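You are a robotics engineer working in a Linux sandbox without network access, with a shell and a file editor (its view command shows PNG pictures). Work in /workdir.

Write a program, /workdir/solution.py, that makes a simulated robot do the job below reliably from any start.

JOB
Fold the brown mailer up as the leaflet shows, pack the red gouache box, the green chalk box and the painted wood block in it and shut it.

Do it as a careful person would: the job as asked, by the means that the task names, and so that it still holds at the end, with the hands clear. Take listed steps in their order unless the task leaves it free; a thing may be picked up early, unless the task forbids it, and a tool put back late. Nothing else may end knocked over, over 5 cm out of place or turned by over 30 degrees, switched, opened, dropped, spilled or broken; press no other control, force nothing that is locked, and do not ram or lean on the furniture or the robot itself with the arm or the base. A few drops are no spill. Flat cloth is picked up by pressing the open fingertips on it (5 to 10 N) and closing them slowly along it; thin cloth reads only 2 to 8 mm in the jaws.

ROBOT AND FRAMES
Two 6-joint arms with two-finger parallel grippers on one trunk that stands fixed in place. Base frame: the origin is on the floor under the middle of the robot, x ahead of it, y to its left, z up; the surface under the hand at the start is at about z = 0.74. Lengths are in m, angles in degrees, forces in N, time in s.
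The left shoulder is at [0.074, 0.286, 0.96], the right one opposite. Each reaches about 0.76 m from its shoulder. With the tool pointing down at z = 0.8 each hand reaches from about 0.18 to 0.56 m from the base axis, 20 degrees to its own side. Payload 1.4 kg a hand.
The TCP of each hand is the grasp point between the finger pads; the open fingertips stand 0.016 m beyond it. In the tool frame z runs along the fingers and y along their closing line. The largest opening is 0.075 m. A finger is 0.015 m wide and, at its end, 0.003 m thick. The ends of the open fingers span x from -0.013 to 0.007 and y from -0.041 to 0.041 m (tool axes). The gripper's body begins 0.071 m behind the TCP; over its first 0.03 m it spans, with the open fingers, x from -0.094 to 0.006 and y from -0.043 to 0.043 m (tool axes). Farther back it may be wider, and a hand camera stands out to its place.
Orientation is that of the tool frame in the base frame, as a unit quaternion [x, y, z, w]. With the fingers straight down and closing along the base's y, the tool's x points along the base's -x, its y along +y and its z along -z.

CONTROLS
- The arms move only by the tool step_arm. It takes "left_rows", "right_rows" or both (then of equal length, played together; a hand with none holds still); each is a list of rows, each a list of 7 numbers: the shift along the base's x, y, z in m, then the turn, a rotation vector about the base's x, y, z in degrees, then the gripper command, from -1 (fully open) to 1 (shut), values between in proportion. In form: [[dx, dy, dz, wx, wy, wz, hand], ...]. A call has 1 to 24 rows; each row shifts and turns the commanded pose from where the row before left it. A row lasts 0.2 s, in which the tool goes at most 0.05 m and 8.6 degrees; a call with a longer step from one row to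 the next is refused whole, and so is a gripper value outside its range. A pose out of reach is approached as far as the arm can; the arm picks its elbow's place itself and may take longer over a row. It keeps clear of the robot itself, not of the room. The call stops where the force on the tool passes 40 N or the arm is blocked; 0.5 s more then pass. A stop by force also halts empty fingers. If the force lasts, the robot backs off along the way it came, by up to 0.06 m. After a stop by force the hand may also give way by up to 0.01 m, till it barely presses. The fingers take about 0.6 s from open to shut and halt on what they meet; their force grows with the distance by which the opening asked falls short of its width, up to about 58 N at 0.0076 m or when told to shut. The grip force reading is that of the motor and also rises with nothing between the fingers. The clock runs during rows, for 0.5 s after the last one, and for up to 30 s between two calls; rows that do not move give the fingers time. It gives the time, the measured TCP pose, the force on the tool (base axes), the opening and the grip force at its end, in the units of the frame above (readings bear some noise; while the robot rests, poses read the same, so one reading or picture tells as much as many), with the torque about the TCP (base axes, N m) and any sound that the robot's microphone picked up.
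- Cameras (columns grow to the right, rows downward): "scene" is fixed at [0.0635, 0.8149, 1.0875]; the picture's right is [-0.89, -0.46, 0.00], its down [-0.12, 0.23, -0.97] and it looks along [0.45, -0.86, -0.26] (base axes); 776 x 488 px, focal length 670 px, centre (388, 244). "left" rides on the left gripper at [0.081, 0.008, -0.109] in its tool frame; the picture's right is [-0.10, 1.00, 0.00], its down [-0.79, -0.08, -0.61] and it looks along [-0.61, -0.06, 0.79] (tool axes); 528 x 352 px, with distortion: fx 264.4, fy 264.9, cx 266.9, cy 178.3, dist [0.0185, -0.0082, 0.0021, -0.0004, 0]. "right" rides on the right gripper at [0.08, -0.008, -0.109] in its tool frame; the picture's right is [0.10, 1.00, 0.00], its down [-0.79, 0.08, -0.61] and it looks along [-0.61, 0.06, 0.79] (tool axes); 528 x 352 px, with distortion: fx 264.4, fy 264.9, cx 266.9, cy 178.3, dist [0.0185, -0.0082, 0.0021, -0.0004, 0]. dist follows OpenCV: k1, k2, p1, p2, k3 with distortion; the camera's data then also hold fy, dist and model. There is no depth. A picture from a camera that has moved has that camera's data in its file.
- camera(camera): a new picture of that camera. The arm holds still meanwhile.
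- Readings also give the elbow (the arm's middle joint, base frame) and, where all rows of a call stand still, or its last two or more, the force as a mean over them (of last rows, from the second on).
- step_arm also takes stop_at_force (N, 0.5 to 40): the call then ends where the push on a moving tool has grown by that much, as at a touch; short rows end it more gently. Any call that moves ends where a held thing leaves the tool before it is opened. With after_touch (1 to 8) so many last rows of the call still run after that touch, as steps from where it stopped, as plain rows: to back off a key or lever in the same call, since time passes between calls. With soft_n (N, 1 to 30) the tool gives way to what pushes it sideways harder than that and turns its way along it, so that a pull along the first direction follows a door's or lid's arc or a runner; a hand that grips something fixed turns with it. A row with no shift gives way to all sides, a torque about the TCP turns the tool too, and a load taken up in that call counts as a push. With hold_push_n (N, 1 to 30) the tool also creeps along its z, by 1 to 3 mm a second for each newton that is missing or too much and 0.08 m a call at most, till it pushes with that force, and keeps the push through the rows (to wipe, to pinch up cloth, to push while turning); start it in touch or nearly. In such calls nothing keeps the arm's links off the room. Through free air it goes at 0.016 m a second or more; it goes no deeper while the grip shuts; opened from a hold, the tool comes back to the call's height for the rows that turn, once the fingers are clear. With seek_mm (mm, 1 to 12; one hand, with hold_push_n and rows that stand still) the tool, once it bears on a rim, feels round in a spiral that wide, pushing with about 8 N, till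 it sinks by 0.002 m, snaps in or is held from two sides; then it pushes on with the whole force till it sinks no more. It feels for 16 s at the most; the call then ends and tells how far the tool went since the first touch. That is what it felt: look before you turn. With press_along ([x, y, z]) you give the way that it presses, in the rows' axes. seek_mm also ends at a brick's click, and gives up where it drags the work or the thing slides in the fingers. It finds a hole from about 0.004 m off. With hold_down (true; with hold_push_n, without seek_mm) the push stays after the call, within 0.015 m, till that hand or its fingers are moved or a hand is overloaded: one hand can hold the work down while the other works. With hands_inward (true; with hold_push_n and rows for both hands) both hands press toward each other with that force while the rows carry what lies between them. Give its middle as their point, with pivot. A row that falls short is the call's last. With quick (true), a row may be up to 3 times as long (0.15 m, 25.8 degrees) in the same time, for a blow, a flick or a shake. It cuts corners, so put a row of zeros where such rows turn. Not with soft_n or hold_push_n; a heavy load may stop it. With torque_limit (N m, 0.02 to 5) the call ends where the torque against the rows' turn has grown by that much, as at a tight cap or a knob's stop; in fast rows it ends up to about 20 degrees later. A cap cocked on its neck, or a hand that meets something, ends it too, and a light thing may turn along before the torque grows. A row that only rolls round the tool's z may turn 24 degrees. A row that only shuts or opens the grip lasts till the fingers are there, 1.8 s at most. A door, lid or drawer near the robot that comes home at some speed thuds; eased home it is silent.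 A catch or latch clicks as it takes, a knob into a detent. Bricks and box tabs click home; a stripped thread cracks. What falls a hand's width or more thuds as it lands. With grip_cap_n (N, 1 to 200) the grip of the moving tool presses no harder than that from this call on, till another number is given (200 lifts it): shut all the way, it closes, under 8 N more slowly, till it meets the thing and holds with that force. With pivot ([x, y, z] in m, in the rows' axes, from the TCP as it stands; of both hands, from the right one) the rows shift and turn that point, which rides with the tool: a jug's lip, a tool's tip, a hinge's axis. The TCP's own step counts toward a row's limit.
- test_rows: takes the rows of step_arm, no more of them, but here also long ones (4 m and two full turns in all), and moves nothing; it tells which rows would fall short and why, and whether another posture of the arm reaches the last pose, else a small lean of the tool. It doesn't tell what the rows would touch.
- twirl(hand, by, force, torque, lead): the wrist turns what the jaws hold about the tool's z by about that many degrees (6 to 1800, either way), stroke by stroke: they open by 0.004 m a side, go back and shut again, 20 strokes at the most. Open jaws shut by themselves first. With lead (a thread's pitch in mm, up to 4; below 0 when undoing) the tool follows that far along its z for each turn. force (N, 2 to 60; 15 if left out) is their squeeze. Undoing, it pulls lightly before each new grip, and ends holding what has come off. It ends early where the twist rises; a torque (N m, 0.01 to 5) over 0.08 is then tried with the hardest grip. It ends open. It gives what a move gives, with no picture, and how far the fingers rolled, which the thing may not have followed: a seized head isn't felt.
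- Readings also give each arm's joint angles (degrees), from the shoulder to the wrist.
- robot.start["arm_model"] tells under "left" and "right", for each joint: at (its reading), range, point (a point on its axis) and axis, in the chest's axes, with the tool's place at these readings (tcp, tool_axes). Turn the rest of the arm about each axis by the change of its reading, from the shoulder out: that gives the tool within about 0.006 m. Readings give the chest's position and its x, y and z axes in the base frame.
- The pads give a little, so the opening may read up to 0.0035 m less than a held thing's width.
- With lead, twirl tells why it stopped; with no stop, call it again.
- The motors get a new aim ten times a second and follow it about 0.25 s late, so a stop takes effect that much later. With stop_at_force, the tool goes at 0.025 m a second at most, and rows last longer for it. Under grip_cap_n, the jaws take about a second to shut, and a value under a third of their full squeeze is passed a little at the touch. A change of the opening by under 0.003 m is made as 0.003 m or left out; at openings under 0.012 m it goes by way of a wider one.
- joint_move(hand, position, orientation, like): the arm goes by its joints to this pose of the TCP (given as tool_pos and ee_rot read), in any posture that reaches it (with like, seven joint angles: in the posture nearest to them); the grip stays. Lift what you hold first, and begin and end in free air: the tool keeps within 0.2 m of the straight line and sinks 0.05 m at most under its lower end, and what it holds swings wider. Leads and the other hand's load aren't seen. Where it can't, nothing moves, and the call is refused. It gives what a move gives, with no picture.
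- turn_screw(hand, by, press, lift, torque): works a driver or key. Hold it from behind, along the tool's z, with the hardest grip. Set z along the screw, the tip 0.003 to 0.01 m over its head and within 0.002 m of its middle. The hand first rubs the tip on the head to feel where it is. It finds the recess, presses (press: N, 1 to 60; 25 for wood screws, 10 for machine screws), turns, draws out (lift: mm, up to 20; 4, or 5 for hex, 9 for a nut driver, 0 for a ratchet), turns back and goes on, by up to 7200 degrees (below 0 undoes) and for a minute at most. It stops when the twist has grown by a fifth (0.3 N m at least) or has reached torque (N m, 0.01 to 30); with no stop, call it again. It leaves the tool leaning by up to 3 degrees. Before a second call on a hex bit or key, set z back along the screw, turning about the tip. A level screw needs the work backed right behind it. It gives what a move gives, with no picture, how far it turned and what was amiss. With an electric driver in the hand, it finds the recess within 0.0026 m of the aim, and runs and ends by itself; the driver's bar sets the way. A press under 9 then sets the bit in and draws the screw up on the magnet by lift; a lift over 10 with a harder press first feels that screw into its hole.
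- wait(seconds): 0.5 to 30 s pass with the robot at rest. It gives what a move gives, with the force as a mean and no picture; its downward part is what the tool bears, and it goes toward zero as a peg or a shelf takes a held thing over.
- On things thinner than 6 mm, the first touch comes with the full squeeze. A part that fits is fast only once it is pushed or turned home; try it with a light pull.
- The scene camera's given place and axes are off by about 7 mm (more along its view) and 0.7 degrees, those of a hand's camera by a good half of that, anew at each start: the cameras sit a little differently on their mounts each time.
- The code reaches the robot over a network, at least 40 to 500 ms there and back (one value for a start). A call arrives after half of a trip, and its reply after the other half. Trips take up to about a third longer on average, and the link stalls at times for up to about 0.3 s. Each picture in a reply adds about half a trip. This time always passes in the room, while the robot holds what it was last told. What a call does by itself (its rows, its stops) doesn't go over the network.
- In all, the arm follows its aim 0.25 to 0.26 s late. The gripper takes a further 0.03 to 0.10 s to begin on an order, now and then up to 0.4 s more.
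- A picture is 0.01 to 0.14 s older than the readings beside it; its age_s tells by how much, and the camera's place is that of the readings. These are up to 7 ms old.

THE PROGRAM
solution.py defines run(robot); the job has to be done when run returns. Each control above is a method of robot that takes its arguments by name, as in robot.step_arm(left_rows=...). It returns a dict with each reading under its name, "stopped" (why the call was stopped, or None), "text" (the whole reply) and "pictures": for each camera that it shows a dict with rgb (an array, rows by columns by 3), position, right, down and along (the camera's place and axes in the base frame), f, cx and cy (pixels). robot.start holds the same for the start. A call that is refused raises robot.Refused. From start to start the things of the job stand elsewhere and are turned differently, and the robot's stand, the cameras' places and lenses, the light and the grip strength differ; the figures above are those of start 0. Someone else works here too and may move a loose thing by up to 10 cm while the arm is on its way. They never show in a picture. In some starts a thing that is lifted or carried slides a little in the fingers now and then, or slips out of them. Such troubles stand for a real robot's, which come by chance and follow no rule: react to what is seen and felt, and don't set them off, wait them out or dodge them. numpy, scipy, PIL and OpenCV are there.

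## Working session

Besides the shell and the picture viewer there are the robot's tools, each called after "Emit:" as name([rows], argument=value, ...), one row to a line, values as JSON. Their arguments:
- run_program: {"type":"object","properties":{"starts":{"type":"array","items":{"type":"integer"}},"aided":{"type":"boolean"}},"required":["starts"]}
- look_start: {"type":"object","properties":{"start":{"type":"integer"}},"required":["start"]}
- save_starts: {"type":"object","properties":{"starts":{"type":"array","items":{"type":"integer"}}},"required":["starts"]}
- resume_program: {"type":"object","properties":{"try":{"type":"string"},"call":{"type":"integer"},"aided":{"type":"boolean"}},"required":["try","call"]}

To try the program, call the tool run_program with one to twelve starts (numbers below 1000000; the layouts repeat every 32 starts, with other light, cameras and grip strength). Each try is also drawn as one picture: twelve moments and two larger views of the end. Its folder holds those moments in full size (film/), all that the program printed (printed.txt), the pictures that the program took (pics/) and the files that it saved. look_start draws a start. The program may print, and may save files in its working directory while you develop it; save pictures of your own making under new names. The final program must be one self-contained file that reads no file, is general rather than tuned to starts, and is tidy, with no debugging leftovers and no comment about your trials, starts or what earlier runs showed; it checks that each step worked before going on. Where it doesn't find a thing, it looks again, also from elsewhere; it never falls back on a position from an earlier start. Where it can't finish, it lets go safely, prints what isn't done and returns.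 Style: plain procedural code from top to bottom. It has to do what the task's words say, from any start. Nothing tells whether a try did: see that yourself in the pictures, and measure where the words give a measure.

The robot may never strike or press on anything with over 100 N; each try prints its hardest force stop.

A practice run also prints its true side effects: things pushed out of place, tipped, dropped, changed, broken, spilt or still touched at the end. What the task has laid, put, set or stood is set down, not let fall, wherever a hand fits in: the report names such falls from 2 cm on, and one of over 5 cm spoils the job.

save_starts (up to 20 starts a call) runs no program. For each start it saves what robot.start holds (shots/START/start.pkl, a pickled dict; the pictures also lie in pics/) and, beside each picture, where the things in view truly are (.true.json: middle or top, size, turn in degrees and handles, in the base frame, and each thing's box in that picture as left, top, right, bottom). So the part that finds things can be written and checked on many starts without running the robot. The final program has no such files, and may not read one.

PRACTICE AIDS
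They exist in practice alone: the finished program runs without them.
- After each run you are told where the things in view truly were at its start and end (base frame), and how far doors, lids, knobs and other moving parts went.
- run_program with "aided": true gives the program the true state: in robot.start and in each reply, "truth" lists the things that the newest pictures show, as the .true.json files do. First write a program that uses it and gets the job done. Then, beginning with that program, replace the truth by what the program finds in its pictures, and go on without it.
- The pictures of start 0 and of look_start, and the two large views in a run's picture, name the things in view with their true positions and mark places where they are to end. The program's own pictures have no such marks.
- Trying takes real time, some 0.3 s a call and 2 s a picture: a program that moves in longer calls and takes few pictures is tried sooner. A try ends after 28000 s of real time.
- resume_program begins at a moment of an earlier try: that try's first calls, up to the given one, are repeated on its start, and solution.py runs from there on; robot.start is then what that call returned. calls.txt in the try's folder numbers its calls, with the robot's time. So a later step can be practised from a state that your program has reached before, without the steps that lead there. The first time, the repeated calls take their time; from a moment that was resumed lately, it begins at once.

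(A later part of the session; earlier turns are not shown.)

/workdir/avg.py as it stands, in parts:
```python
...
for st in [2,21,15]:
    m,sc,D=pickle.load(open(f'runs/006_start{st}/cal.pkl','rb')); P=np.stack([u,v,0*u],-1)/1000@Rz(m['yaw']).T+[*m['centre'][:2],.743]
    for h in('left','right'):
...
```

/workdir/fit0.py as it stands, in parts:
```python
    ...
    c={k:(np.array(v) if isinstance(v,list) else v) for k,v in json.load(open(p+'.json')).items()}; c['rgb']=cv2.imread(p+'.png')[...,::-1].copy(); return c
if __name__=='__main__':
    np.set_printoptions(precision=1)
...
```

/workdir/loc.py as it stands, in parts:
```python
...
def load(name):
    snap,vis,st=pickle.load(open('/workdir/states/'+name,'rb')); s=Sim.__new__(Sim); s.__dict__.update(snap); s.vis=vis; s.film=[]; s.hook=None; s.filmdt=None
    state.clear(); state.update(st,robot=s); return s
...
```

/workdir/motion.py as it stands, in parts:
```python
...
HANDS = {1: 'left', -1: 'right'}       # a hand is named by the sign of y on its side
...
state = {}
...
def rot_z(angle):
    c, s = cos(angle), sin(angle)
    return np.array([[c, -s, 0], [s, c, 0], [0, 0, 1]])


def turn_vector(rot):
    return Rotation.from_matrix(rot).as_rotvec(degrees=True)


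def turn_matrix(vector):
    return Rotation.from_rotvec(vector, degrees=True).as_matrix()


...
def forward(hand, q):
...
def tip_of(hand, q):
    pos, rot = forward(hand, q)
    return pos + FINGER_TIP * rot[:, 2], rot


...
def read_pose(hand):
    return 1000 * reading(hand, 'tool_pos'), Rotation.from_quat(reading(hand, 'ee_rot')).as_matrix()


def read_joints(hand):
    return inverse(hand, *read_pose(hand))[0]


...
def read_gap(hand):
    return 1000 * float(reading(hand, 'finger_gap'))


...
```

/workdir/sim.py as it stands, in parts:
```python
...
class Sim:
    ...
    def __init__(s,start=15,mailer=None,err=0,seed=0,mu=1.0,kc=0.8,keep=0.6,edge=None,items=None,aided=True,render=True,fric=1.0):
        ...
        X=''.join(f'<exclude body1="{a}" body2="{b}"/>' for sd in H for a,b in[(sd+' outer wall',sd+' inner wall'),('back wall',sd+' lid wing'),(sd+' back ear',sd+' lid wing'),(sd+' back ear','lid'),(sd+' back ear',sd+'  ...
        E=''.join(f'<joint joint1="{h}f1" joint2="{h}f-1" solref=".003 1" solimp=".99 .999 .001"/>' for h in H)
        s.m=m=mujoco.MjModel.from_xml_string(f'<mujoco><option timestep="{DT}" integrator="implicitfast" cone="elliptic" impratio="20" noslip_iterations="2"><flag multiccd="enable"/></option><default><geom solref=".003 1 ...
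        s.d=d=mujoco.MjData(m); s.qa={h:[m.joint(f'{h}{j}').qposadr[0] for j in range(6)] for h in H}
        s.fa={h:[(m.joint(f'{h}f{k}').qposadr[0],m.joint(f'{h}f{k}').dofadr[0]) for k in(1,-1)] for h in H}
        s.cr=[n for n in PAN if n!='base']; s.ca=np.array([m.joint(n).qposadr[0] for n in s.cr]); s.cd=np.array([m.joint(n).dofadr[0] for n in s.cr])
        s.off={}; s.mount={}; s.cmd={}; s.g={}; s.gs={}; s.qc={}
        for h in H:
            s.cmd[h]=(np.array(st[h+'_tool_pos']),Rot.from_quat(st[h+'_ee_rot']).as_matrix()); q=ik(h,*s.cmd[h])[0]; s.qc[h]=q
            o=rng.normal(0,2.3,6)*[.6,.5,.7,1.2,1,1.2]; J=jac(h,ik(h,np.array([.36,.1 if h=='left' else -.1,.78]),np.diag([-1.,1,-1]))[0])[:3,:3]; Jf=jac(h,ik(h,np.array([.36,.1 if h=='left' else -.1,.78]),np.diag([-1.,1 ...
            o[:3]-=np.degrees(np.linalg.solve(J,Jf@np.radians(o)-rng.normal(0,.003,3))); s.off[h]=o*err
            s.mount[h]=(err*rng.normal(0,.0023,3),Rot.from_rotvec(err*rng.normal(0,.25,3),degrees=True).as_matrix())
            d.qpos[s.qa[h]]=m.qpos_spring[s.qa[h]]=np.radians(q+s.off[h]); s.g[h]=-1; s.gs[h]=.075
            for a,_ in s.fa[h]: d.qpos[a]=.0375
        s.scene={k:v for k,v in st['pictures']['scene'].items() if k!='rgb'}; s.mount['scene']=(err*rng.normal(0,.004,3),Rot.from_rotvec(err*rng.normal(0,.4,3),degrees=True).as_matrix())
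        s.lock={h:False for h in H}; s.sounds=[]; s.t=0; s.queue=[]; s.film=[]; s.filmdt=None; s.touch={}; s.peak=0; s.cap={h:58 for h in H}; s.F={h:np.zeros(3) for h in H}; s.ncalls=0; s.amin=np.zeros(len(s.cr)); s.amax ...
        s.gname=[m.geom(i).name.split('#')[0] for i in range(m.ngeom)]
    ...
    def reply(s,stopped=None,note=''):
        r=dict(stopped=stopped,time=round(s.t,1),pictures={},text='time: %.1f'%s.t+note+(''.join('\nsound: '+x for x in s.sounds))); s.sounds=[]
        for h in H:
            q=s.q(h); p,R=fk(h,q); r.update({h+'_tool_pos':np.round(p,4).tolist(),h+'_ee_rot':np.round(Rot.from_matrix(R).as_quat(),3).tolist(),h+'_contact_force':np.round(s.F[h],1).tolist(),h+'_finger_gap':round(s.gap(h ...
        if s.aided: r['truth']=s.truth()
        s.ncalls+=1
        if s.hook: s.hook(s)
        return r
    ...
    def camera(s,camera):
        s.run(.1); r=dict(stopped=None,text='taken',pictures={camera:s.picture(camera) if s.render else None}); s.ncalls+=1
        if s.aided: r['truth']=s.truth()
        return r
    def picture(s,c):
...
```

View /workdir/v/a.png

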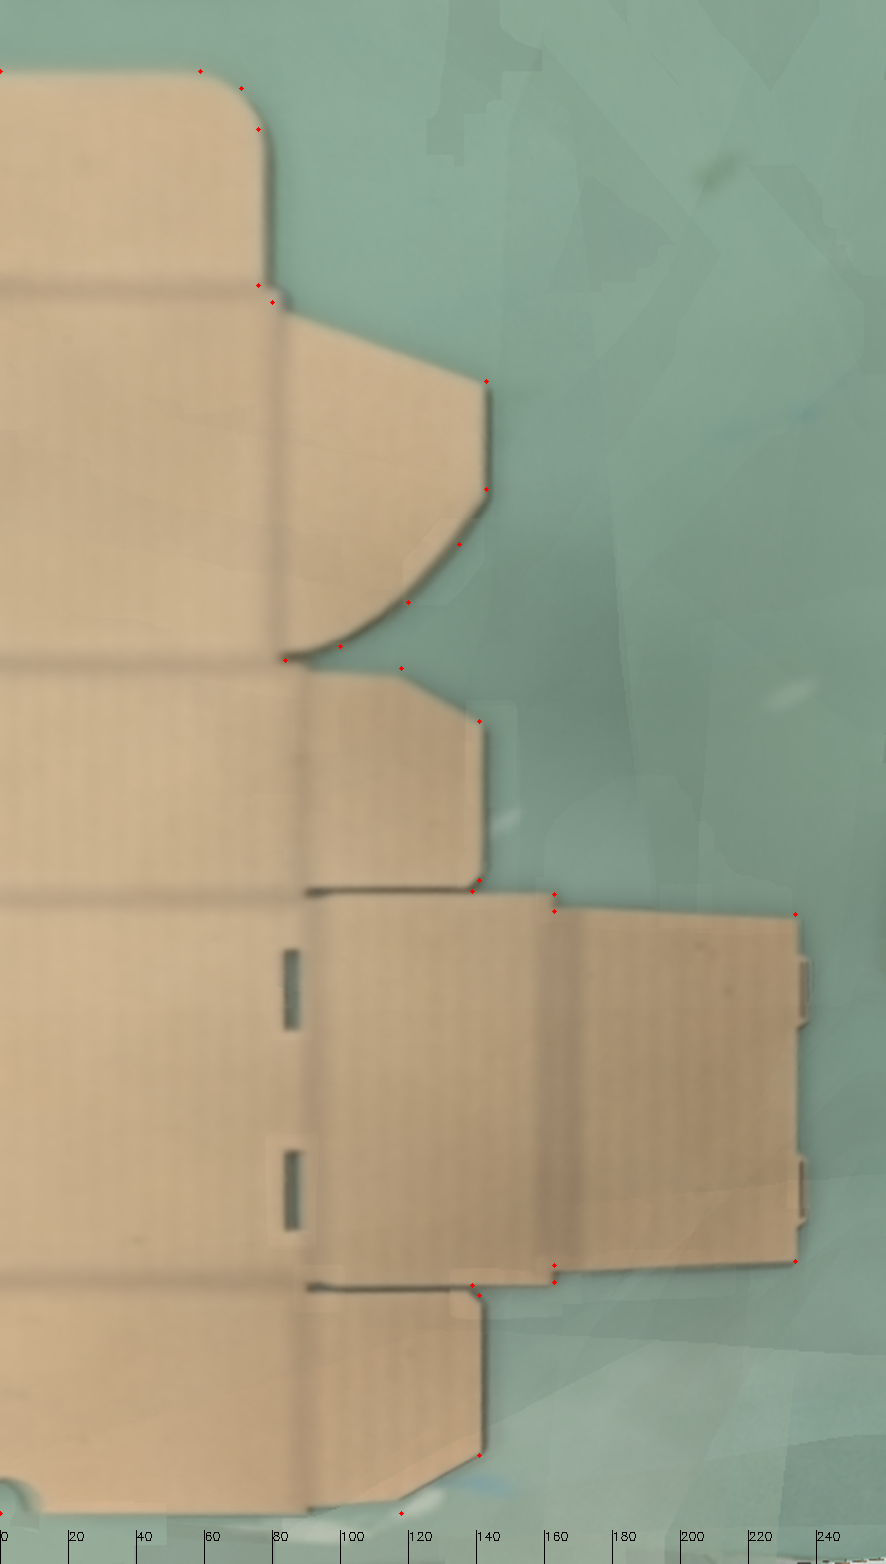

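```bash
cd /workdir; cat > vision.py <<'E'
import cv2
from scipy.ndimage import map_coordinates
from scipy.optimize import least_squares
from motion import *

CARD = 3.0
HALF_OUTLINE = [(11, -125), (90, -125), (90, -123), (118, -121), (141.5, -107.5), (141.5, -62), (141.5, -57.7), (163, -57.7), (163.5, -53.5),
                (234.5, -50.3), (234.5, -40), (237.3, -38), (237.3, -20), (234.5, -18), (234.5, 18), (237.3, 20), (237.3, 38), (234.5, 40), (234.5, 50.3),
                (163.5, 53.5), (163, 57.7), (141.5, 57.7), (141.5, 62), (141.5, 107.5), (118, 121), (100, 122.3), (100, 131.5), (110, 137), (120, 144.5), (132, 158),
                (142.5, 174.5), (142.5, 208), (84, 228.5), (82, 235), (77.5, 236), (77.5, 277), (74.5, 288), (66, 296), (55, 299)]
OUTLINE = np.array(HALF_OUTLINE + [(-u, v) for u, v in HALF_OUTLINE[::-1]])
FINGER = np.array([(6, 10, -20), (6, 6.5, -10), (6, 2.2, 16), (6, 0, 16), (-5, 0, 16), (-24, 0, 0), (-44, 0, -20)], float)


def picture_from(hand, shot):
    pos, rot = read_pose(hand)
    axes = np.array([shot['right'], shot['down'], shot['along']]).T
    arm = state[hand]
    arm.setdefault('mount', (rot.T @ (1000 * np.array(shot['position']) - pos), turn_matrix(turn_vector(rot.T @ axes))))
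    rgb = cv2.GaussianBlur(shot['rgb'].astype(np.float32), (0, 0), 0.7)
    return dict(hand=hand, joints=read_joints(hand), gap=read_gap(hand), heading=arm['heading'].copy(), rgb=rgb,
                warmth=(rgb[..., 0] - rgb[..., 1]) / (rgb.sum(2) + 20),
                lens=(shot['f'], shot.get('fy', shot['f']), shot['cx'], shot['cy'], *shot.get('dist', [0] * 5)))


def take_picture(hand):
    return picture_from(hand, state['robot'].camera(camera=HANDS[hand])['pictures'][HANDS[hand]])


def project(camera, points):
    pos, axes, (fx, fy, cx, cy, k1, k2, p1, p2, _) = camera
    local = (points - pos) @ axes
    depth = np.maximum(local[..., 2], 1)
    x, y = local[..., 0] / depth, local[..., 1] / depth
    r = np.minimum(x * x + y * y, 2.5)
    bend = 1 + k1 * r + k2 * r * r
    x, y = x * bend + 2 * p1 * x * y + p2 * (r + 2 * x * x), y * bend + p1 * (r + 2 * y * y) + 2 * p2 * x * y
    return np.stack([fx * x + cx, fy * y + cy], -1)


def along_edges(corners, spacing, shortest=0):
    points, directions = [], []
    for a, b in zip(corners, corners[1:]):
        length = np.linalg.norm(b - a)
        if length > shortest:
            count = max(1, int(length / spacing))
            points += [a + (b - a) * (i + 0.5) / count for i in range(count)]
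            directions += [(b - a) / length] * count
    return np.array(points), np.array(directions)


def across(camera, points, directions, outward):
    """Pixels of points on edges, and there the picture's unit normals to the edges."""
    pixels = project(camera, points)
    normals = (project(camera, points + directions) - pixels)[:, ::-1] * [1, -1]
    normals /= np.linalg.norm(normals, axis=1, keepdims=True) + 1e-9
    return pixels, normals * np.sign(((project(camera, points + outward) - pixels) * normals).sum(1, keepdims=True))


def profiles(image, pixels, normals, reach):
    grid = pixels[:, None] + np.arange(-reach - 3, reach + 3.1, 0.5)[:, None] * normals[:, None]
    return map_coordinates(image, [grid[..., 1], grid[..., 0]], order=1, cval=np.nan)


def steepest(values, allowed, reach):
    """Place and height of the steepest allowed rise in each profile."""
    rise = np.nan_to_num(values[:, 8:-4] - values[:, 4:-8])
    best = (rise * allowed).argmax(1).clip(1, rise.shape[1] - 2)
    rows = np.arange(len(best))
    a, b, c = rise[rows, best - 1], rise[rows, best], rise[rows, best + 1]
    return (best + np.clip((c - a) / (2 * (2 * b - a - c) + 1e-9), -1, 1)) / 2 - reach, b * allowed[rows, best]


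def mounted(mount, change):
    return mount[0] + change[3:6], turn_matrix(change[:3]) @ mount[1]


def finger_edges(gap, shape=FINGER):
    parts = []
    for side in (1, -1):
        points, directions = along_edges((shape + [0, gap / 2, 0]) * [1, side, 1], 2.5)
        middle = np.array([0, side * (gap / 2 + 3), -15])
        parts.append((points, directions, (points - middle) / 20))
    return [np.vstack(part) for part in zip(*parts)]


def find_finger_edges(picture, mount, reach, shape=FINGER):
    points, directions, outward = finger_edges(picture['gap'], shape)
    pixels, normals = across((*mount, picture['lens']), points, directions, outward)
    values = profiles(picture['rgb'].mean(2), pixels, normals, reach)
    shift, height = steepest(values, (values[:, :-12] < 85) & (values[:, 12:] > 1.6 * values[:, :-12]), reach)
    return points, pixels + shift[:, None] * normals, normals, height > 15
E
cat > fing2.py <<'E'
from vision import *
import pickle
np.set_printoptions(precision=1,suppress=True,linewidth=200)
P=[]
for i in range(32):
    s=pickle.load(open(f'shots/{i}/start.pkl','rb')); state['reply']=s
    for h in HANDS:
        state[h]=dict(heading=np.zeros(6)); p=picture_from(h,s['pictures'][HANDS[h]]); p['mount']=state[h]['mount']; p['x']=np.zeros(6); del p['warmth']; P.append(p)
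shape=FINGER.copy(); sig=np.array([.4,.4,.4,3,3,3])
def fit(p,reaches):
    for reach in reaches:
        X,T,N,ok=find_finger_edges(p,mounted(p['mount'],p['x']),reach,shape)
        r=least_squares(lambda x:np.r_[((project((*mounted(p['mount'],x),p['lens']),X[ok])-T[ok])*N[ok]).sum(1),x/sig],p['x'],loss='soft_l1',f_scale=max(reach/4,.7)); p['x']=r.x
    p['obs']=(X,T,N,ok); return r.fun[:-6]
for p in P: fit(p,[16,10,5,3])
E=np.full((64,len(P[0]['obs'][0])),np.nan)
for i,p in enumerate(P): r=fit(p,[4]); E[i,p['obs'][3]]=r
X=P[0]['obs'][0]; n=len(X)//2
for j in range(n): print(X[j],np.nanmean(E[::2,j]).round(1),np.nanmean(E[1::2,j]).round(1),np.nanmean(E[::2,j+n]).round(1),np.nanmean(E[1::2,j+n]).round(1),'sd',np.nanstd(E[::2,j]).round(1))
x=np.array([p['x'] for p in P]); print(x[::2].mean(0),x[1::2].mean(0),x.std(0))
p=P[8]; im=cv2.resize(p['rgb'][120:290,130:430,::-1].astype('u1'),None,fx=4,fy=4,interpolation=cv2.INTER_CUBIC)
for q in project((*mounted(p['mount'],p['x']),p['lens']),p['obs'][0]): cv2.circle(im,tuple(((q-[130,120]+.5)*4).astype(int)),2,(0,0,255),-1)
cv2.imwrite('v/a.png',im)
E
python3 fing2.py 2>&1 | grep -v -i warn
```

```text
[  6.   47.  -18.8] 0.1 0.2 0.2 0.2 sd 0.1
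[  6.   46.1 -16.2] 0.2 0.2 0.3 0.3 sd 0.1
[  6.   45.3 -13.8] 0.3 0.4 0.4 0.4 sd 0.1
[  6.   44.4 -11.2] 0.4 0.4 0.4 0.3 sd 0.1
[ 6.  43.7 -8.7] 0.3 0.4 0.5 0.2 sd 0.1
[ 6.  43.3 -6.1] 0.2 0.4 0.4 0.3 sd 0.1
[ 6.  42.9 -3.5] 0.2 0.3 0.4 0.2 sd 0.1
[ 6.  42.4 -0.9] 0.1 0.2 0.3 0.0 sd 0.1
[ 6.  42.   1.7] 0.0 0.2 0.2 0.1 sd 0.1
[ 6.  41.6  4.3] -0.0 0.1 0.1 -0.0 sd 0.1
[ 6.  41.2  6.9] -0.1 0.0 0.0 -0.2 sd 0.1
[ 6.  40.7  9.5] -0.2 -0.0 -0.0 -0.3 sd 0.1
[ 6.  40.3 12.1] -0.2 -0.1 -0.1 -0.3 sd 0.1
[ 6.  39.9 14.7] -0.2 -0.1 -0.1 -0.3 sd 0.1
[ 6.  38.5 16. ] -1.1 -1.1 -1.3 -1.1 sd 0.2
[ 4.6 37.4 16. ] -1.3 -1.8 -1.9 -1.3 sd 0.2
[ 1.9 37.4 16. ] -1.4 -1.8 -1.9 -1.4 sd 0.2
[-0.9 37.4 16. ] -1.5 -1.8 -1.9 -1.4 sd 0.2
[-3.6 37.4 16. ] -1.4 -1.7 -1.8 -1.4 sd 0.2
[-6.1 37.4 15.1] -1.1 -1.3 -1.3 -1.1 sd 0.2
[-8.2 37.4 13.3] -1.0 -1.1 -1.1 -0.9 sd 0.2
[-10.3  37.4  11.6] -0.9 -0.9 -1.0 -0.9 sd 0.2
[-12.4  37.4   9.8] -0.8 -0.8 -0.8 -0.8 sd 0.1
[-14.5  37.4   8. ] -0.7 -0.7 -0.7 -0.6 sd 0.2
[-16.6  37.4   6.2] -0.6 -0.5 -0.4 -0.6 sd 0.1
[-18.7  37.4   4.4] -0.4 -0.2 -0.2 -0.5 sd 0.1
[-20.8  37.4   2.7] -0.1 0.1 0.2 -0.1 sd 0.2
[-22.9  37.4   0.9] 0.2 0.5 0.6 0.2 sd 0.1
[-24.9  37.4  -0.9] 0.5 0.8 0.9 0.5 sd 0.2
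[-26.7  37.4  -2.7] 0.7 1.1 1.1 0.8 sd 0.2
[-28.5  37.4  -4.5] 1.0 1.3 1.3 1.0 sd 0.2
[-30.4  37.4  -6.4] 1.2 1.6 1.6 1.2 sd 0.2
[-32.2  37.4  -8.2] 1.4 1.8 1.8 1.5 sd 0.2
[-34.   37.4 -10. ] 1.7 2.0 2.1 1.7 sd 0.2
[-35.8  37.4 -11.8] 1.9 2.3 2.4 2.0 sd 0.3
[-37.6  37.4 -13.6] 2.1 2.5 2.6 2.2 sd 0.2
[-39.5  37.4 -15.5] 2.3 2.7 2.8 2.2 sd 0.2
[-41.3  37.4 -17.3] 2.6 3.0 3.1 2.7 sd 0.3
[-43.1  37.4 -19.1] 2.9 3.2 3.3 2.9 sd 0.3
[-0.1  1.9  0.  -6.   0.   2.2] [ 0.1  1.9 -0.  -5.2 -0.3  1.9] [0.2 0.3 0.1 3.8 2.5 3.7]
```

View /workdir/v/a.png

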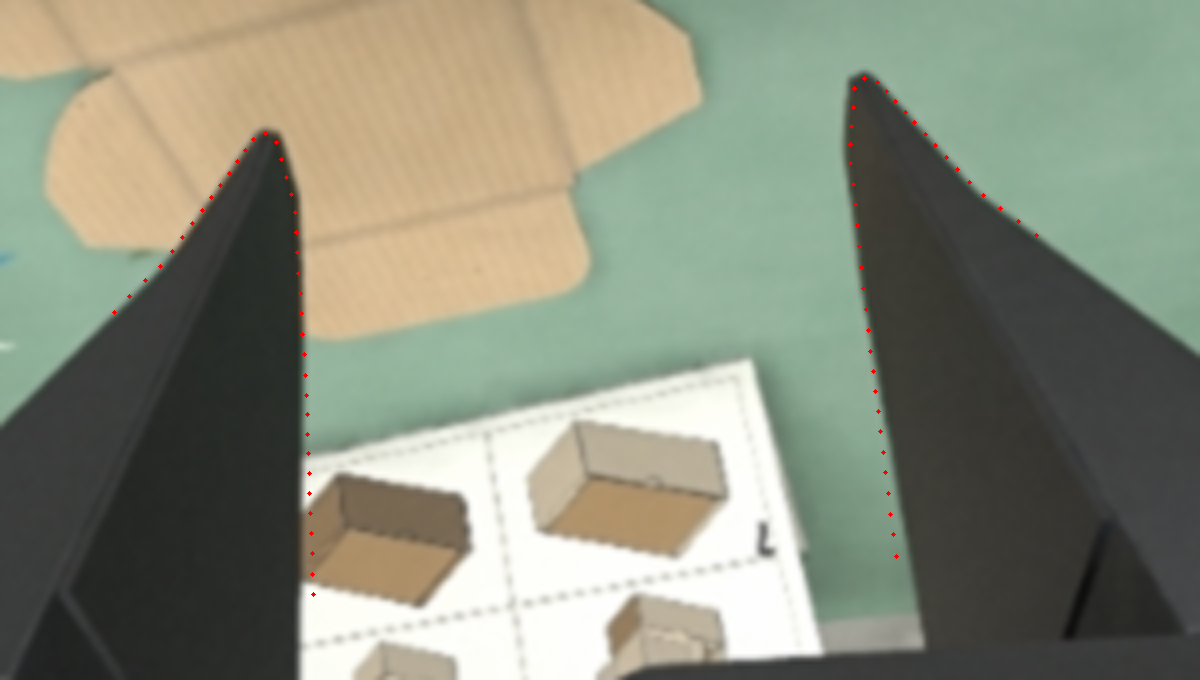

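```bash
cd /workdir; cat >> fing2.py <<'E'
print('-----')
import vision
def fe(gap,shape,base):
    out=[]
    for side in(1,-1):
        c=(shape+[0,gap/2,0])*[1,side,1]
        for k,(a,b) in enumerate(zip(base,base[1:])):
            n=max(1,int(np.linalg.norm(b-a)/2.5)); out+=[c[k]+(c[k+1]-c[k])*(i+.5)/n for i in range(n)]
    return np.array(out)
for it in range(5):
    for p in P: fit(p,[4])
    mean={h:np.mean([p['x'] for p in P if p['hand']==h],0) for h in HANDS}; base=shape.copy()
    def res(z):
        X=fe(74.9,z.reshape(-1,3),base)
        return np.r_[np.concatenate([((project((*mounted(p['mount'],p['x']-mean[p['hand']]),p['lens']),X)-p['obs'][1])*p['obs'][2]).sum(1)[p['obs'][3]] for p in P[:24]]),(z-FINGER.ravel())*np.array([[1,1,1],[1,1,1],[1,1,3],[1,1,3],[.3,3,3],[.3,3,1],[.3,3,1]]).ravel()*.7]
    r=least_squares(res,shape.ravel(),loss='soft_l1'); shape=r.x.reshape(-1,3); print(np.abs(r.fun).mean().round(2),mean)
    for p in P: p['x']=p['x']-mean[p['hand']]
print(shape.round(1).tolist()); x=np.array([p['x'] for p in P]); print(x.std(0), [p['obs'][3].sum() for p in P])
E
python3 fing2.py 2>&1 | grep -v -i warn | sed -n '/-----/,$p'
```

```text
-----
0.46 {1: array([-0.1,  1.9,  0. , -6. ,  0. ,  2.2]), -1: array([ 0.1,  1.9, -0. , -5.2, -0.3,  1.9])}
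0.44 {1: array([-0. , -0.3, -0. ,  0.6,  0. , -1.1]), -1: array([-0. , -0.3, -0. ,  1.4, -0.3, -1.2])}
0.46 {1: array([ 0. ,  0.1,  0.1, -0.6,  0.1, -0.1]), -1: array([-0. ,  0.1, -0.1,  0.3, -0.4, -0.3])}
0.45 {1: array([ 0. , -0. ,  0. , -0.3,  0.1,  0. ]), -1: array([-0. , -0. , -0.1,  0.6, -0.3, -0.1])}
0.46 {1: array([ 0. , -0. ,  0. , -0.3,  0.1, -0.1]), -1: array([-0. ,  0. , -0.1,  0.5, -0.3, -0.2])}
[[8.9, 8.0, -20.7], [10.0, 5.2, -15.7], [9.6, -0.3, 16.0], [7.1, 0.2, 15.7], [0.7, -2.0, 7.7], [-10.7, -1.8, -3.2], [-25.8, -1.0, -20.6]]
[0.2 0.1 0.1 3.8 2.6 3.6] [np.int64(62), np.int64(62), np.int64(62), np.int64(61), np.int64(62), np.int64(57), np.int64(62), np.int64(62), np.int64(62), np.int64(60), np.int64(62), np.int64(62), np.int64(62), np.int64(62), np.int64(62), np.int64(62), np.int64(62), np.int64(63), np.int64(62), np.int64(61), np.int64(62), np.int64(62), np.int64(63), np.int64(62), np.int64(62), np.int64(61), np.int64(62), np.int64(62), np.int64(62), np.int64(61), np.int64(62), np.int64(61), np.int64(63), np.int64(61), np.int64(62), np.int64(62), np.int64(63), np.int64(61), np.int64(62), np.int64(62), np.int64(62), np.int64(61), np.int64(62), np.int64(62), np.int64(62), np.int64(62), np.int64(62), np.int64(62), np.int64(62), np.int64(62), np.int64(63), np.int64(62), np.int64(62), np.int64(62), np.int64(61), np.int64(59), np.int64(62), np.int64(61), np.int64(62), np.int64(62), np.int64(62), np.int64(62), np.int64(63), np.int64(61)]
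```

```bash
cd /workdir; sed -i 's/^FINGER = .*/FINGER = np.array([(6.5, 6.2, -9), (6.5, 2.2, 16), (6.5, 0, 16), (-5, 0, 16), (-19, 0, 4)], float)/' vision.py; sed -i 's/np.array(\[\[1,1,1\],\[1,1,1\],\[1,1,3\],\[1,1,3\],\[.3,3,3\],\[.3,3,1\],\[.3,3,1\]\])/np.array([[30,1,30],[30,1,30],[30,3,30],[1,3,30],[1,3,30]])/; s/sig=np.array(\[.4,.4,.4,3,3,3\])/sig=np.array([.25,.25,.25,3,3,3])/' fing2.py; python3 fing2.py 2>&1 | grep -v -i warn | cut -c1-150
```

```text
[ 6.5 43.4 -7.8] -0.5 -0.3 -0.4 -0.5 sd 0.1
[ 6.5 43.  -5.2] -0.4 -0.3 -0.2 -0.3 sd 0.1
[ 6.5 42.6 -2.8] -0.3 -0.2 -0.1 -0.5 sd 0.1
[ 6.5 42.2 -0.2] -0.2 -0.1 -0.1 -0.2 sd 0.1
[ 6.5 41.9  2.2] -0.2 -0.0 -0.0 -0.1 sd 0.1
[ 6.5 41.4  4.8] -0.1 0.0 0.1 -0.2 sd 0.1
[ 6.5 41.   7.2] -0.0 0.1 0.1 -0.2 sd 0.1
[ 6.5 40.6  9.8] 0.0 0.1 0.2 0.0 sd 0.1
[ 6.5 40.2 12.2] 0.1 0.3 0.2 -0.0 sd 0.1
[ 6.5 39.9 14.8] 0.4 0.4 0.4 0.4 sd 0.1
[ 6.5 38.5 16. ] 0.8 0.8 0.7 0.9 sd 0.2
[ 5.1 37.4 16. ] -0.2 -0.4 -0.4 -0.2 sd 0.3
[ 2.2 37.4 16. ] -0.4 -0.4 -0.5 -0.4 sd 0.2
[-0.7 37.4 16. ] -0.4 -0.4 -0.5 -0.4 sd 0.2
[-3.6 37.4 16. ] -0.4 -0.4 -0.5 -0.4 sd 0.2
[-6.  37.4 15.1] -0.3 -0.3 -0.2 -0.3 sd 0.1
[-8.  37.4 13.4] -0.2 -0.1 -0.0 -0.1 sd 0.2
[-10.   37.4  11.7] -0.1 0.1 0.2 -0.1 sd 0.2
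[-12.   37.4  10. ] 0.1 0.3 0.3 0.0 sd 0.1
[-14.   37.4   8.3] 0.2 0.5 0.5 0.1 sd 0.2
[-16.   37.4   6.6] 0.3 0.6 0.7 0.3 sd 0.2
[-18.   37.4   4.9] 0.4 0.8 1.0 0.4 sd 0.2
[-0.1  0.1 -0.  -1.7  0.1  2.3] [ 0.1  0.1  0.  -0.8 -0.3  2.3] [0.1 0.  0.1 3.9 2.8 3.8]
-----
0.72 {1: array([-0.1,  0.1, -0. , -1.7,  0.1,  2.3]), -1: array([ 0.1,  0.1,  0. , -0.8, -0.3,  2.3])}
0.7 {1: array([-0. ,  0. , -0. , -0.4,  0.3,  0.3]), -1: array([ 0. ,  0. ,  0. ,  0.5, -0.4,  0.4])}
0.72 {1: array([ 0. ,  0. , -0.1, -0.5,  0.2,  0.5]), -1: array([-0. ,  0. ,  0.1,  0.4, -0.4,  0.5])}
0.67 {1: array([ 0. ,  0. , -0.1, -0.5,  0.2,  0.4]), -1: array([-0. ,  0. ,  0.1,  0.5, -0.4,  0.3])}
0.71 {1: array([ 0.1,  0. , -0.2, -0.6,  0.1,  0.9]), -1: array([-0.1,  0. ,  0.2,  0.4, -0.3,  0.9])}
[[6.6, 6.9, -9.0], [6.5, 2.4, 16.0], [6.4, -5.3, 16.0], [14.6, -0.5, 16.0], [-6.5, -2.0, 4.0]]
[0.1 0.  0.1 3.9 2.7 3.6] [np.int64(34), np.int64(34), np.int64(34), np.int64(34), np.int64(35), np.int64(33), np.int64(34), np.int64(34), np.int64(34
```

```bash
cd /workdir; sed -i 's/^FINGER = .*/FINGER = np.array([(6.5, 6.5, -9), (6.5, 3.0, 16), (6.5, 0.5, 16), (-5, 0.5, 16), (-19, 1.1, 4)])/' vision.py
cat >> vision.py <<'E'


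def on_table(pose, points, up=0):
    return np.c_[points[:, :2], np.zeros(len(points))] @ rot_z(pose[2]).T + [pose[0], pose[1], TABLE + up]


def blank_edges():
    points, directions = along_edges(np.c_[np.vstack([OUTLINE, OUTLINE[:1]]), np.zeros(len(OUTLINE) + 1)], 5, shortest=10)
    keep = np.abs(points[:, 1] - 126) + np.abs(np.abs(points[:, 0]) - 100) > 16
    keep &= (np.abs(points[:, 0]) > 15) | (points[:, 1] > 0)
    return points[keep], directions[keep], np.cross(directions[keep], [0, 0, 1])


def find_blank_edges(picture, camera, pose, reach):
    points, directions, outward = blank_edges()
    turn = rot_z(pose[2]).T
    hidden_side = ((camera[0] - on_table(pose, points)) * (outward @ turn)).sum(1) < 0
    points = points + np.outer(hidden_side, [0, 0, CARD])
    pixels, normals = across(camera, points @ turn + [pose[0], pose[1], TABLE], directions @ turn, outward @ turn)
    values = -profiles(picture['warmth'], pixels, normals, reach)
    shift, height = steepest(values, (values[:, :-12] < -0.025) & (values[:, 12:] > 0.035), reach)
    found = height > 0.04
    return points[found], (pixels + shift[:, None] * normals)[found], normals[found]
E
cat > cal2.py <<'E'
from vision import *
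import pickle,dev,sys,os
np.set_printoptions(precision=2,suppress=True,linewidth=220)
SETS={}
def own(p,pose):
    pos,R=forward(p['hand'],p['joints']); m=p['mount']; c0=(pos+R@m[0],R@m[1]); x=np.zeros(6); cam=lambda x:(*mounted(c0,x),p['lens'])
    for reach in[30,25,15,8,5,3,3]:
        X,T,N=find_blank_edges(p,cam(x),pose,reach); Wd=X@rot_z(pose[2]).T+[pose[0],pose[1],TABLE]
        r=least_squares(lambda x:np.r_[((project(cam(x),Wd)-T)*N).sum(1),x[3:]/10],x,loss='cauchy',f_scale=max(reach/4,.5)); x=r.x
    p['obs']=(X,T,N); p['own']=cam(x); p['res']=r.fun[:-3]; p['mm']=np.linalg.norm(Wd-cam(x)[0],axis=1)/264
for st in[2,21,15]:
    m,sc,D=pickle.load(open(f'runs/006_start{st}/cal.pkl','rb')); pose=np.array([m['centre'][0]*1000,m['centre'][1]*1000,m['yaw']]); P=[]
    for h in HANDS: state[h]=dict(heading=np.zeros(6))
    for i,d in enumerate(D):
        h=1 if d['h']=='left' else -1; state['reply']={d['h']+'_tool_pos':d['pose'][0],d['h']+'_ee_rot':Rotation.from_matrix(d['pose'][1]).as_quat(),d['h']+'_finger_gap':.0749 if i<2 else 0}
        p=picture_from(h,d['cam']); p['mount']=state[h]['mount']; p['lag']=dev.ik(d['h'],*d['cmd'])[0]-p['joints']; own(p,pose)
        if i<2:
            x=np.zeros(6)
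            for reach in[16,10,5,3]:
                X,T,N,ok=find_finger_edges(p,mounted(p['mount'],x),reach); p['fing']=(X[ok],T[ok],N[ok])
                x=least_squares(lambda x:np.r_[((project((*mounted(p['mount'],x),p['lens']),X[ok])-T[ok])*N[ok]).sum(1),x/[.25,.25,.25,3,3,3]],x,loss='soft_l1',f_scale=max(reach/4,.7)).x
            print(st,h,'mount by fingers',x)
        del p['rgb'],p['warmth']; P.append(p)
    SETS[st]=(pose,P); print('own',np.mean([np.abs(p['res']).mean() for p in P]))
pickle.dump(SETS,open('states/cal2.pkl','wb'))
import collections; E=collections.defaultdict(list)
for pose,P in SETS.values():
    for p in P:
        for X,r,mm in zip(p['obs'][0],p['res'],p['mm']): E[abs(round(X[0])),round(X[1]),X[2]>1].append(-r*mm)
K=sorted({k[:2] for k in E},key=lambda k:np.arctan2(k[0],50-k[1]))
print(' '.join('%s:%.1f/%.1f'%(k,np.median(E[(*k,True)] or [9]),np.median(E[(*k,False)] or [9])) for k in K[::3]).replace(', ',','))
E
python3 cal2.py
```

```text
2 1 mount by fingers [-0.08  0.09  0.01  7.41 -0.22 -7.41]
2 -1 mount by fingers [-0.03  0.1   0.08 -0.89 -0.02  1.46]
own nan
21 1 mount by fingers [-0.09  0.11  0.06 -1.26 -1.54  5.07]
21 -1 mount by fingers [-0.05  0.1   0.13 -4.37  0.06  2.46]
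own 0.44357599988711977
15 1 mount by fingers [-0.05  0.07 -0.    0.19 -0.33 -3.87]
15 -1 mount by fingers [ 0.04  0.05  0.04 -1.26 -1.16 -5.08]
own 0.441698534191339
(19,-125):0.2/0.5 (35,-125):0.2/0.5 (50,-125):0.2/0.3 (66,-125):0.3/0.1 (82,-125):-0.1/0.0 (98,-122):-0.0/0.3 (115,-121):-0.2/0.1 (130,-114):-0.6/-0.6 (142,-105):-0.7/-0.2 (142,-90):-0.8/-0.0 (142,-75):-0.8/-0.0 (144,-58):0.4/0.0 (160,-58):-0.1/-0.0 (176,-53):0.4/0.2 (191,-52):0.4/0.2 (207,-52):0.5/0.2 (222,-51):0.4/0.3 (234,-48):0.5/0.6 (237,-29):0.2/0.7 (234,-10):0.4/0.6 (234,5):0.3/0.7 (237,23):0.0/0.5 (234,43):0.7/1.3 (227,51):0.1/9.0 (212,51):0.2/9.0 (196,52):0.3/-0.2 (181,53):0.1/-0.2 (166,53):-0.1/-0.2 (150,58):0.1/-0.1 (142,70):-0.4/-0.0 (142,85):-0.3/0.0 (142,100):-0.1/0.0 (134,112):-0.1/0.3 (120,120):-0.2/-0.0 (112,139):-2.2/-1.6 (126,151):-2.5/-1.6 (137,166):-1.6/-1.3 (142,183):-0.5/-1.2 (142,200):-0.2/-1.2 (135,211):-0.4/9.0 (121,216):-0.3/9.0 (106,221):0.1/9.0 (91,226):-0.1/9.0 (78,244):-0.8/-0.4 (78,259):-0.4/-0.3 (78,274):-0.5/-0.5 (72,290):-0.1/9.0 (58,298):0.0/9.0 (42,299):0.1/9.0 (28,299):0.1/9.0 (12,299):0.1/9.0/workdir/cal2.py:24: RuntimeWarning: Mean of empty slice.
  SETS[st]=(pose,P); print('own',np.mean([np.abs(p['res']).mean() for p in P]))
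numpy/_core/_methods.py:144: RuntimeWarning: invalid value encountered in scalar divide
  ret = ret.dtype.type(ret / rcount)
```

```bash
cd /workdir; python3 - <<'E'
s=open('vision.py').read()
a=s.index('HALF_OUTLINE'); b=s.index('OUTLINE = np.array')
s=s[:a]+'''HALF_OUTLINE = [(11, -125.2), (90, -125.2), (90, -123), (118, -121), (141, -107), (141, -62), (141, -57.7), (163, -57.7), (163.5, -53.7),
                (235, -50.6), (235, -40), (237.5, -38), (237.5, -20), (235, -18), (235, 18), (237.5, 20), (237.5, 38), (235, 40), (235, 50.6),
                (163.5, 53.7), (163, 57.7), (141, 57.7), (141, 62), (141, 107), (118, 121), (100, 122.3), (99.5, 132.7), (109, 138.3), (118.3, 146.2), (130.4, 159.3),
                (142, 175.5), (142, 208), (84, 228.5), (82, 235), (77, 236), (77, 277), (74.5, 288), (66, 296), (55, 299)]
'''+s[b:]
open('vision.py','w').write(s)
E
cat > col.py <<'E'
from vision import *
import pickle,json
np.set_printoptions(precision=3,suppress=True,linewidth=220)
L=[]
for i in range(32):
    s=pickle.load(open(f'shots/{i}/start.pkl','rb')); state['reply']=s
    for h in HANDS:
        state[h]=dict(heading=np.zeros(6)); p=picture_from(h,s['pictures'][HANDS[h]]); w=p['warmth']; lum=p['rgb'].mean(2); ok=lum>70
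        lo=np.percentile(w[ok],8); t=ok&(w<lo+.04); tw=np.median(w[t]); rgb=p['rgb']; c=ok&(w>tw+.11)&(rgb[...,2]>.45*rgb[...,0])
        L.append([i,h,tw,np.median(w[c]),*np.median(rgb[t],0),*np.median(rgb[c],0),t.mean(),c.mean()])
L=np.array(L); print(np.percentile(L,[0,5,50,95,100],axis=0)[:,2:]); print(np.sort(L[:,3]-L[:,2])); print(L[4:6])
E
python3 col.py
```

```text
[[ -0.077   0.036 106.288 127.455 109.005 123.99   94.742  71.804   0.276   0.018]
 [ -0.074   0.039 109.657 133.417 116.154 146.242 122.933  91.323   0.314   0.03 ]
 [ -0.056   0.058 131.451 157.175 135.203 178.235 149.443 114.353   0.42    0.191]
 [ -0.038   0.076 154.84  183.357 156.436 216.342 180.598 140.459   0.496   0.275]
 [ -0.017   0.105 166.102 189.842 163.87  226.13  189.338 142.189   0.528   0.314]]
[0.111 0.111 0.111 0.112 0.112 0.112 0.112 0.112 0.112 0.112 0.112 0.112 0.112 0.112 0.112 0.113 0.113 0.113 0.113 0.113 0.113 0.113 0.113 0.113 0.113 0.113 0.114 0.114 0.114 0.114 0.114 0.114 0.114 0.114 0.114 0.114
 0.114 0.114 0.114 0.114 0.114 0.114 0.114 0.114 0.114 0.115 0.115 0.115 0.115 0.115 0.115 0.115 0.115 0.116 0.116 0.116 0.116 0.118 0.119 0.121 0.122 0.125 0.128 0.13 ]
[[  2.      1.     -0.074   0.038 117.59  148.358 132.91  155.112 139.084 108.637   0.409   0.221]
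 [  2.     -1.     -0.031   0.089 132.411 145.313 118.613 190.955 149.214 108.582   0.358   0.314]]
```

```bash
cd /workdir; python3 - <<'E'
s=open('vision.py').read()
s=s.replace('''    return dict(hand=hand, joints=read_joints(hand), gap=read_gap(hand), heading=arm['heading'].copy(), rgb=rgb,
                warmth=(rgb[..., 0] - rgb[..., 1]) / (rgb.sum(2) + 20),
''','''    warmth = (rgb[..., 0] - rgb[..., 1]) / (rgb.sum(2) + 20)
    if 'table_warmth' not in arm:
        lit = warmth[rgb.mean(2) > 70]
        arm['table_warmth'] = np.median(lit[lit < np.percentile(lit, 8) + 0.04])
    return dict(hand=hand, joints=read_joints(hand), gap=read_gap(hand), heading=arm['heading'].copy(), rgb=rgb,
                warmth=(warmth - arm['table_warmth']) / 0.105,
''').replace("(values[:, :-12] < -0.025) & (values[:, 12:] > 0.035), reach)\n    found = height > 0.04","(values[:, :-12] < -0.65) & (values[:, 12:] > -0.35), reach)\n    found = height > 0.3")
open('vision.py','w').write(s)
E
python3 cal2.py | grep own
cat > cal3.py <<'E'
from vision import *
import pickle,dev
np.set_printoptions(precision=2,suppress=True,linewidth=220)
SETS=pickle.load(open('states/cal2.pkl','rb'))
def grav(h,q):
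    def U(q):
        p,R,L,R5=dev.fk(HANDS[h],q,1); pts=[(L[0]+L[1])/2,(L[1]+L[2])/2,(L[2]+L[3])/2,L[3]+R[:,2]*0.03,p-0.1*R[:,2]-0.035*R[:,0]]
        return 9.81*sum(m*x[2] for m,x in zip([1.47,0.98,0.47,0.4,0.7],pts))
    return np.array([-(U(q+np.eye(6)[j]*.01)-U(q))/np.radians(.01) for j in range(6)])
for pose,P in SETS.values():
    for p in P: p['g']=grav(p['hand'],p['joints'])
    for h in HANDS:
        Q=[p for p in P if p['hand']==h]; g=np.mean([p['g'] for p in Q],0); q=np.mean([p['joints'] for p in Q],0)
        for p in Q: p['dg']=p['g']-g; p['dq']=p['joints']-q
print('g',g,'sd',np.std([p['g'] for p in Q],0),'q sd',np.std([p['joints'] for p in Q],0))
def true_q(p,x,use): return p['joints']+x[:6]+use[0]*x[12:18]*p['dg']+use[1]*x[18:24]*np.tanh(p['lag']/.3)+use[2]*x[24:30]*p['dq']/30
def solve(P,pose,use):
    def res(z):
        out=[]
        for p in P:
            x=z[3:33] if p['hand']>0 else z[33:]; m=mounted(p['mount'],x[6:12]); pos,R=forward(p['hand'],true_q(p,x,use)); X,T,N=p['obs']
            out.append(((project((pos+R@m[0],R@m[1],p['lens']),X@rot_z(pose[2]+z[2]).T+[pose[0]+z[0],pose[1]+z[1],TABLE])-T)*N).sum(1)*.25)
        for p in P:
            if 'fing' in p: x=z[3:33] if p['hand']>0 else z[33:]; X,T,N=p['fing']; out.append(((project((*mounted(p['mount'],x[6:12]),p['lens']),X)-T)*N).sum(1))
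        return np.r_[np.concatenate(out),z[3:]/np.tile(np.repeat([3,3,.3,3.5,.7,.7,.4,.4,.5,.5],3),2)]
    r=least_squares(res,np.zeros(63),loss='soft_l1',ftol=1e-4); n=sum(len(p['obs'][0]) for p in P); return r.x,np.abs(r.fun[:n]).mean()*4
if __name__=='__main__':
  for st,(pose,P) in SETS.items():
    for use in[(0,0,0),(1,0,0),(0,1,0),(1,1,0),(1,1,1)]:
        z,e=solve(P,pose,use); print(st,use,'%.2f'%e,z[:3],end=' tip ')
        for h,x in((1,z[3:33]),(-1,z[33:])): print(np.mean([tip_of(h,true_q(p,x,use))[0]-tip_of(h,p['joints'])[0] for p in P if p['hand']==h],0).round(1),end=' ')
        print()
        if use==(1,1,1):
            for x in z[3:33],z[33:]: print('    ',x[:6],x[6:9],'g',x[12:18],'b',x[18:24],'s',x[24:])
E
python3 cal3.py
```

```text
own 0.2938565872502623
own 0.2917424453123745
own 0.3071849294505081
g [ 0.    8.    4.77 -0.    0.06 -0.  ] sd [0.   1.37 0.25 0.25 0.09 0.01] q sd [16.96 10.22 16.55 14.36  8.64 27.16]
2 (0, 0, 0) 1.98 [-3.35 -6.11 -1.59] tip [ 2.3 -5.8  1.9] [ -7.4 -13.4   2. ] 
2 (1, 0, 0) 1.65 [ -9.41 -14.54  -2.76] tip [ -1.1 -15.   -0.7] [-16.5 -21.1  -1.8] 
2 (0, 1, 0) 1.40 [ -4.26 -10.11  -1.67] tip [ 1.9 -9.5 -0.4] [ -7.9 -17.3  -0.6] 
2 (1, 1, 0) 1.26 [ -6.54 -10.35  -1.9 ] tip [  0.1 -10.   -1.1] [-11.1 -17.2  -2.3] 
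2 (1, 1, 1) 1.16 [ -5.26 -12.91  -2.46] tip [  2.8 -12.7  -2.2] [-11.4 -19.4  -2. ] 
     [ 3.59  0.24 -0.34 -1.86  4.33 -0.46] [ 0.45 -0.06  1.09] g [ 0.   -0.4   0.1   1.67  1.27  0.06] b [ 0.01 -0.17 -0.28  0.29  0.33  0.45] s [-0.63  1.69  0.37  1.13  0.25 -0.01]
     [-3.67 -0.55  1.7   1.87 -0.79 -0.56] [-0.57  0.24 -0.38] g [-0.    0.14  1.6  -2.97 -0.19  0.16] b [-0.46 -0.04 -0.01  0.05 -0.03  0.84] s [ 0.47 -0.02  0.06 -0.69  0.81 -0.17]
21 (0, 0, 0) 1.12 [-2.5  -0.85 -1.05] tip [ 3.1 -0.8 -1.3] [-6.5 -8.6  0.8] 
21 (1, 0, 0) 0.98 [-5.65 -5.01 -1.68] tip [ 1.1 -5.1 -0.4] [-11.4 -13.3  -0.7] 
21 (0, 1, 0) 0.78 [-3.53 -1.84 -1.21] tip [ 2.6 -2.  -1.8] [-8.2 -9.7 -1.5] 
21 (1, 1, 0) 0.70 [-4.03 -1.28 -1.11] tip [ 1.3 -1.4 -0.8] [-8.4 -9.3 -0.8] 
21 (1, 1, 1) 0.64 [-1.47  1.74 -0.75] tip [ 2.8  2.  -1.1] [-5.  -6.4 -1.4] 
     [ 1.02 -0.95  1.1  -1.73  2.   -3.61] [ 0.03 -0.23  0.16] g [-0.   -0.08  0.01  0.91  0.02 -0.02] b [-0.12  0.03 -0.02 -0.05  0.03 -0.03] s [-0.15  0.45 -0.03  0.23 -0.19 -0.13]
     [-1.65  0.46  0.24  1.52 -1.    4.09] [-0.49 -0.06 -0.14] g [-0.    0.01 -0.33  1.    0.66 -0.14] b [-0.17  0.07  0.55  0.97 -0.02  0.17] s [-0.62  0.    0.03  0.16  0.34  0.19]
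15 (0, 0, 0) 1.72 [11.62 21.98  1.89] tip [11.  22.2 -0.9] [17.2 21.1  7.1] 
15 (1, 0, 0) 1.39 [ 6.51 15.21  0.96] tip [ 6.8 15.1 -0.6] [ 8.2 15.3  1.6] 
15 (0, 1, 0) 1.15 [ 9.4  15.19  1.15] tip [10.9 16.  -2.3] [12.3 15.2  2.9] 
15 (1, 1, 0) 0.96 [ 7.83 14.1   0.79] tip [ 8.7 14.4 -1.1] [ 9.6 14.6  0.7] 
15 (1, 1, 1) 0.88 [ 6.1  13.06  0.67] tip [ 7.4 13.7 -2. ] [ 7.1 13.5  0.6] 
     [-0.38 -0.17  0.2  -0.36  3.76 -3.09] [-0.04 -0.21 -0.02] g [ 0.   -0.23  0.07  1.17 -0.55 -0.12] b [-0.23  0.   -0.03  0.16 -0.08  0.28] s [-0.23  0.53 -0.36  0.13 -0.08 -0.07]
     [ 0.74 -1.21  1.47 -4.15 -1.2   5.96] [-0.27 -0.07 -0.1 ] g [-0.   -0.27  1.41 -0.09  0.09  0.36] b [-0.36  0.07  0.01 -0.03 -0.08  0.59] s [ 0.47  1.16  0.23  1.49  0.59 -0.16]
```

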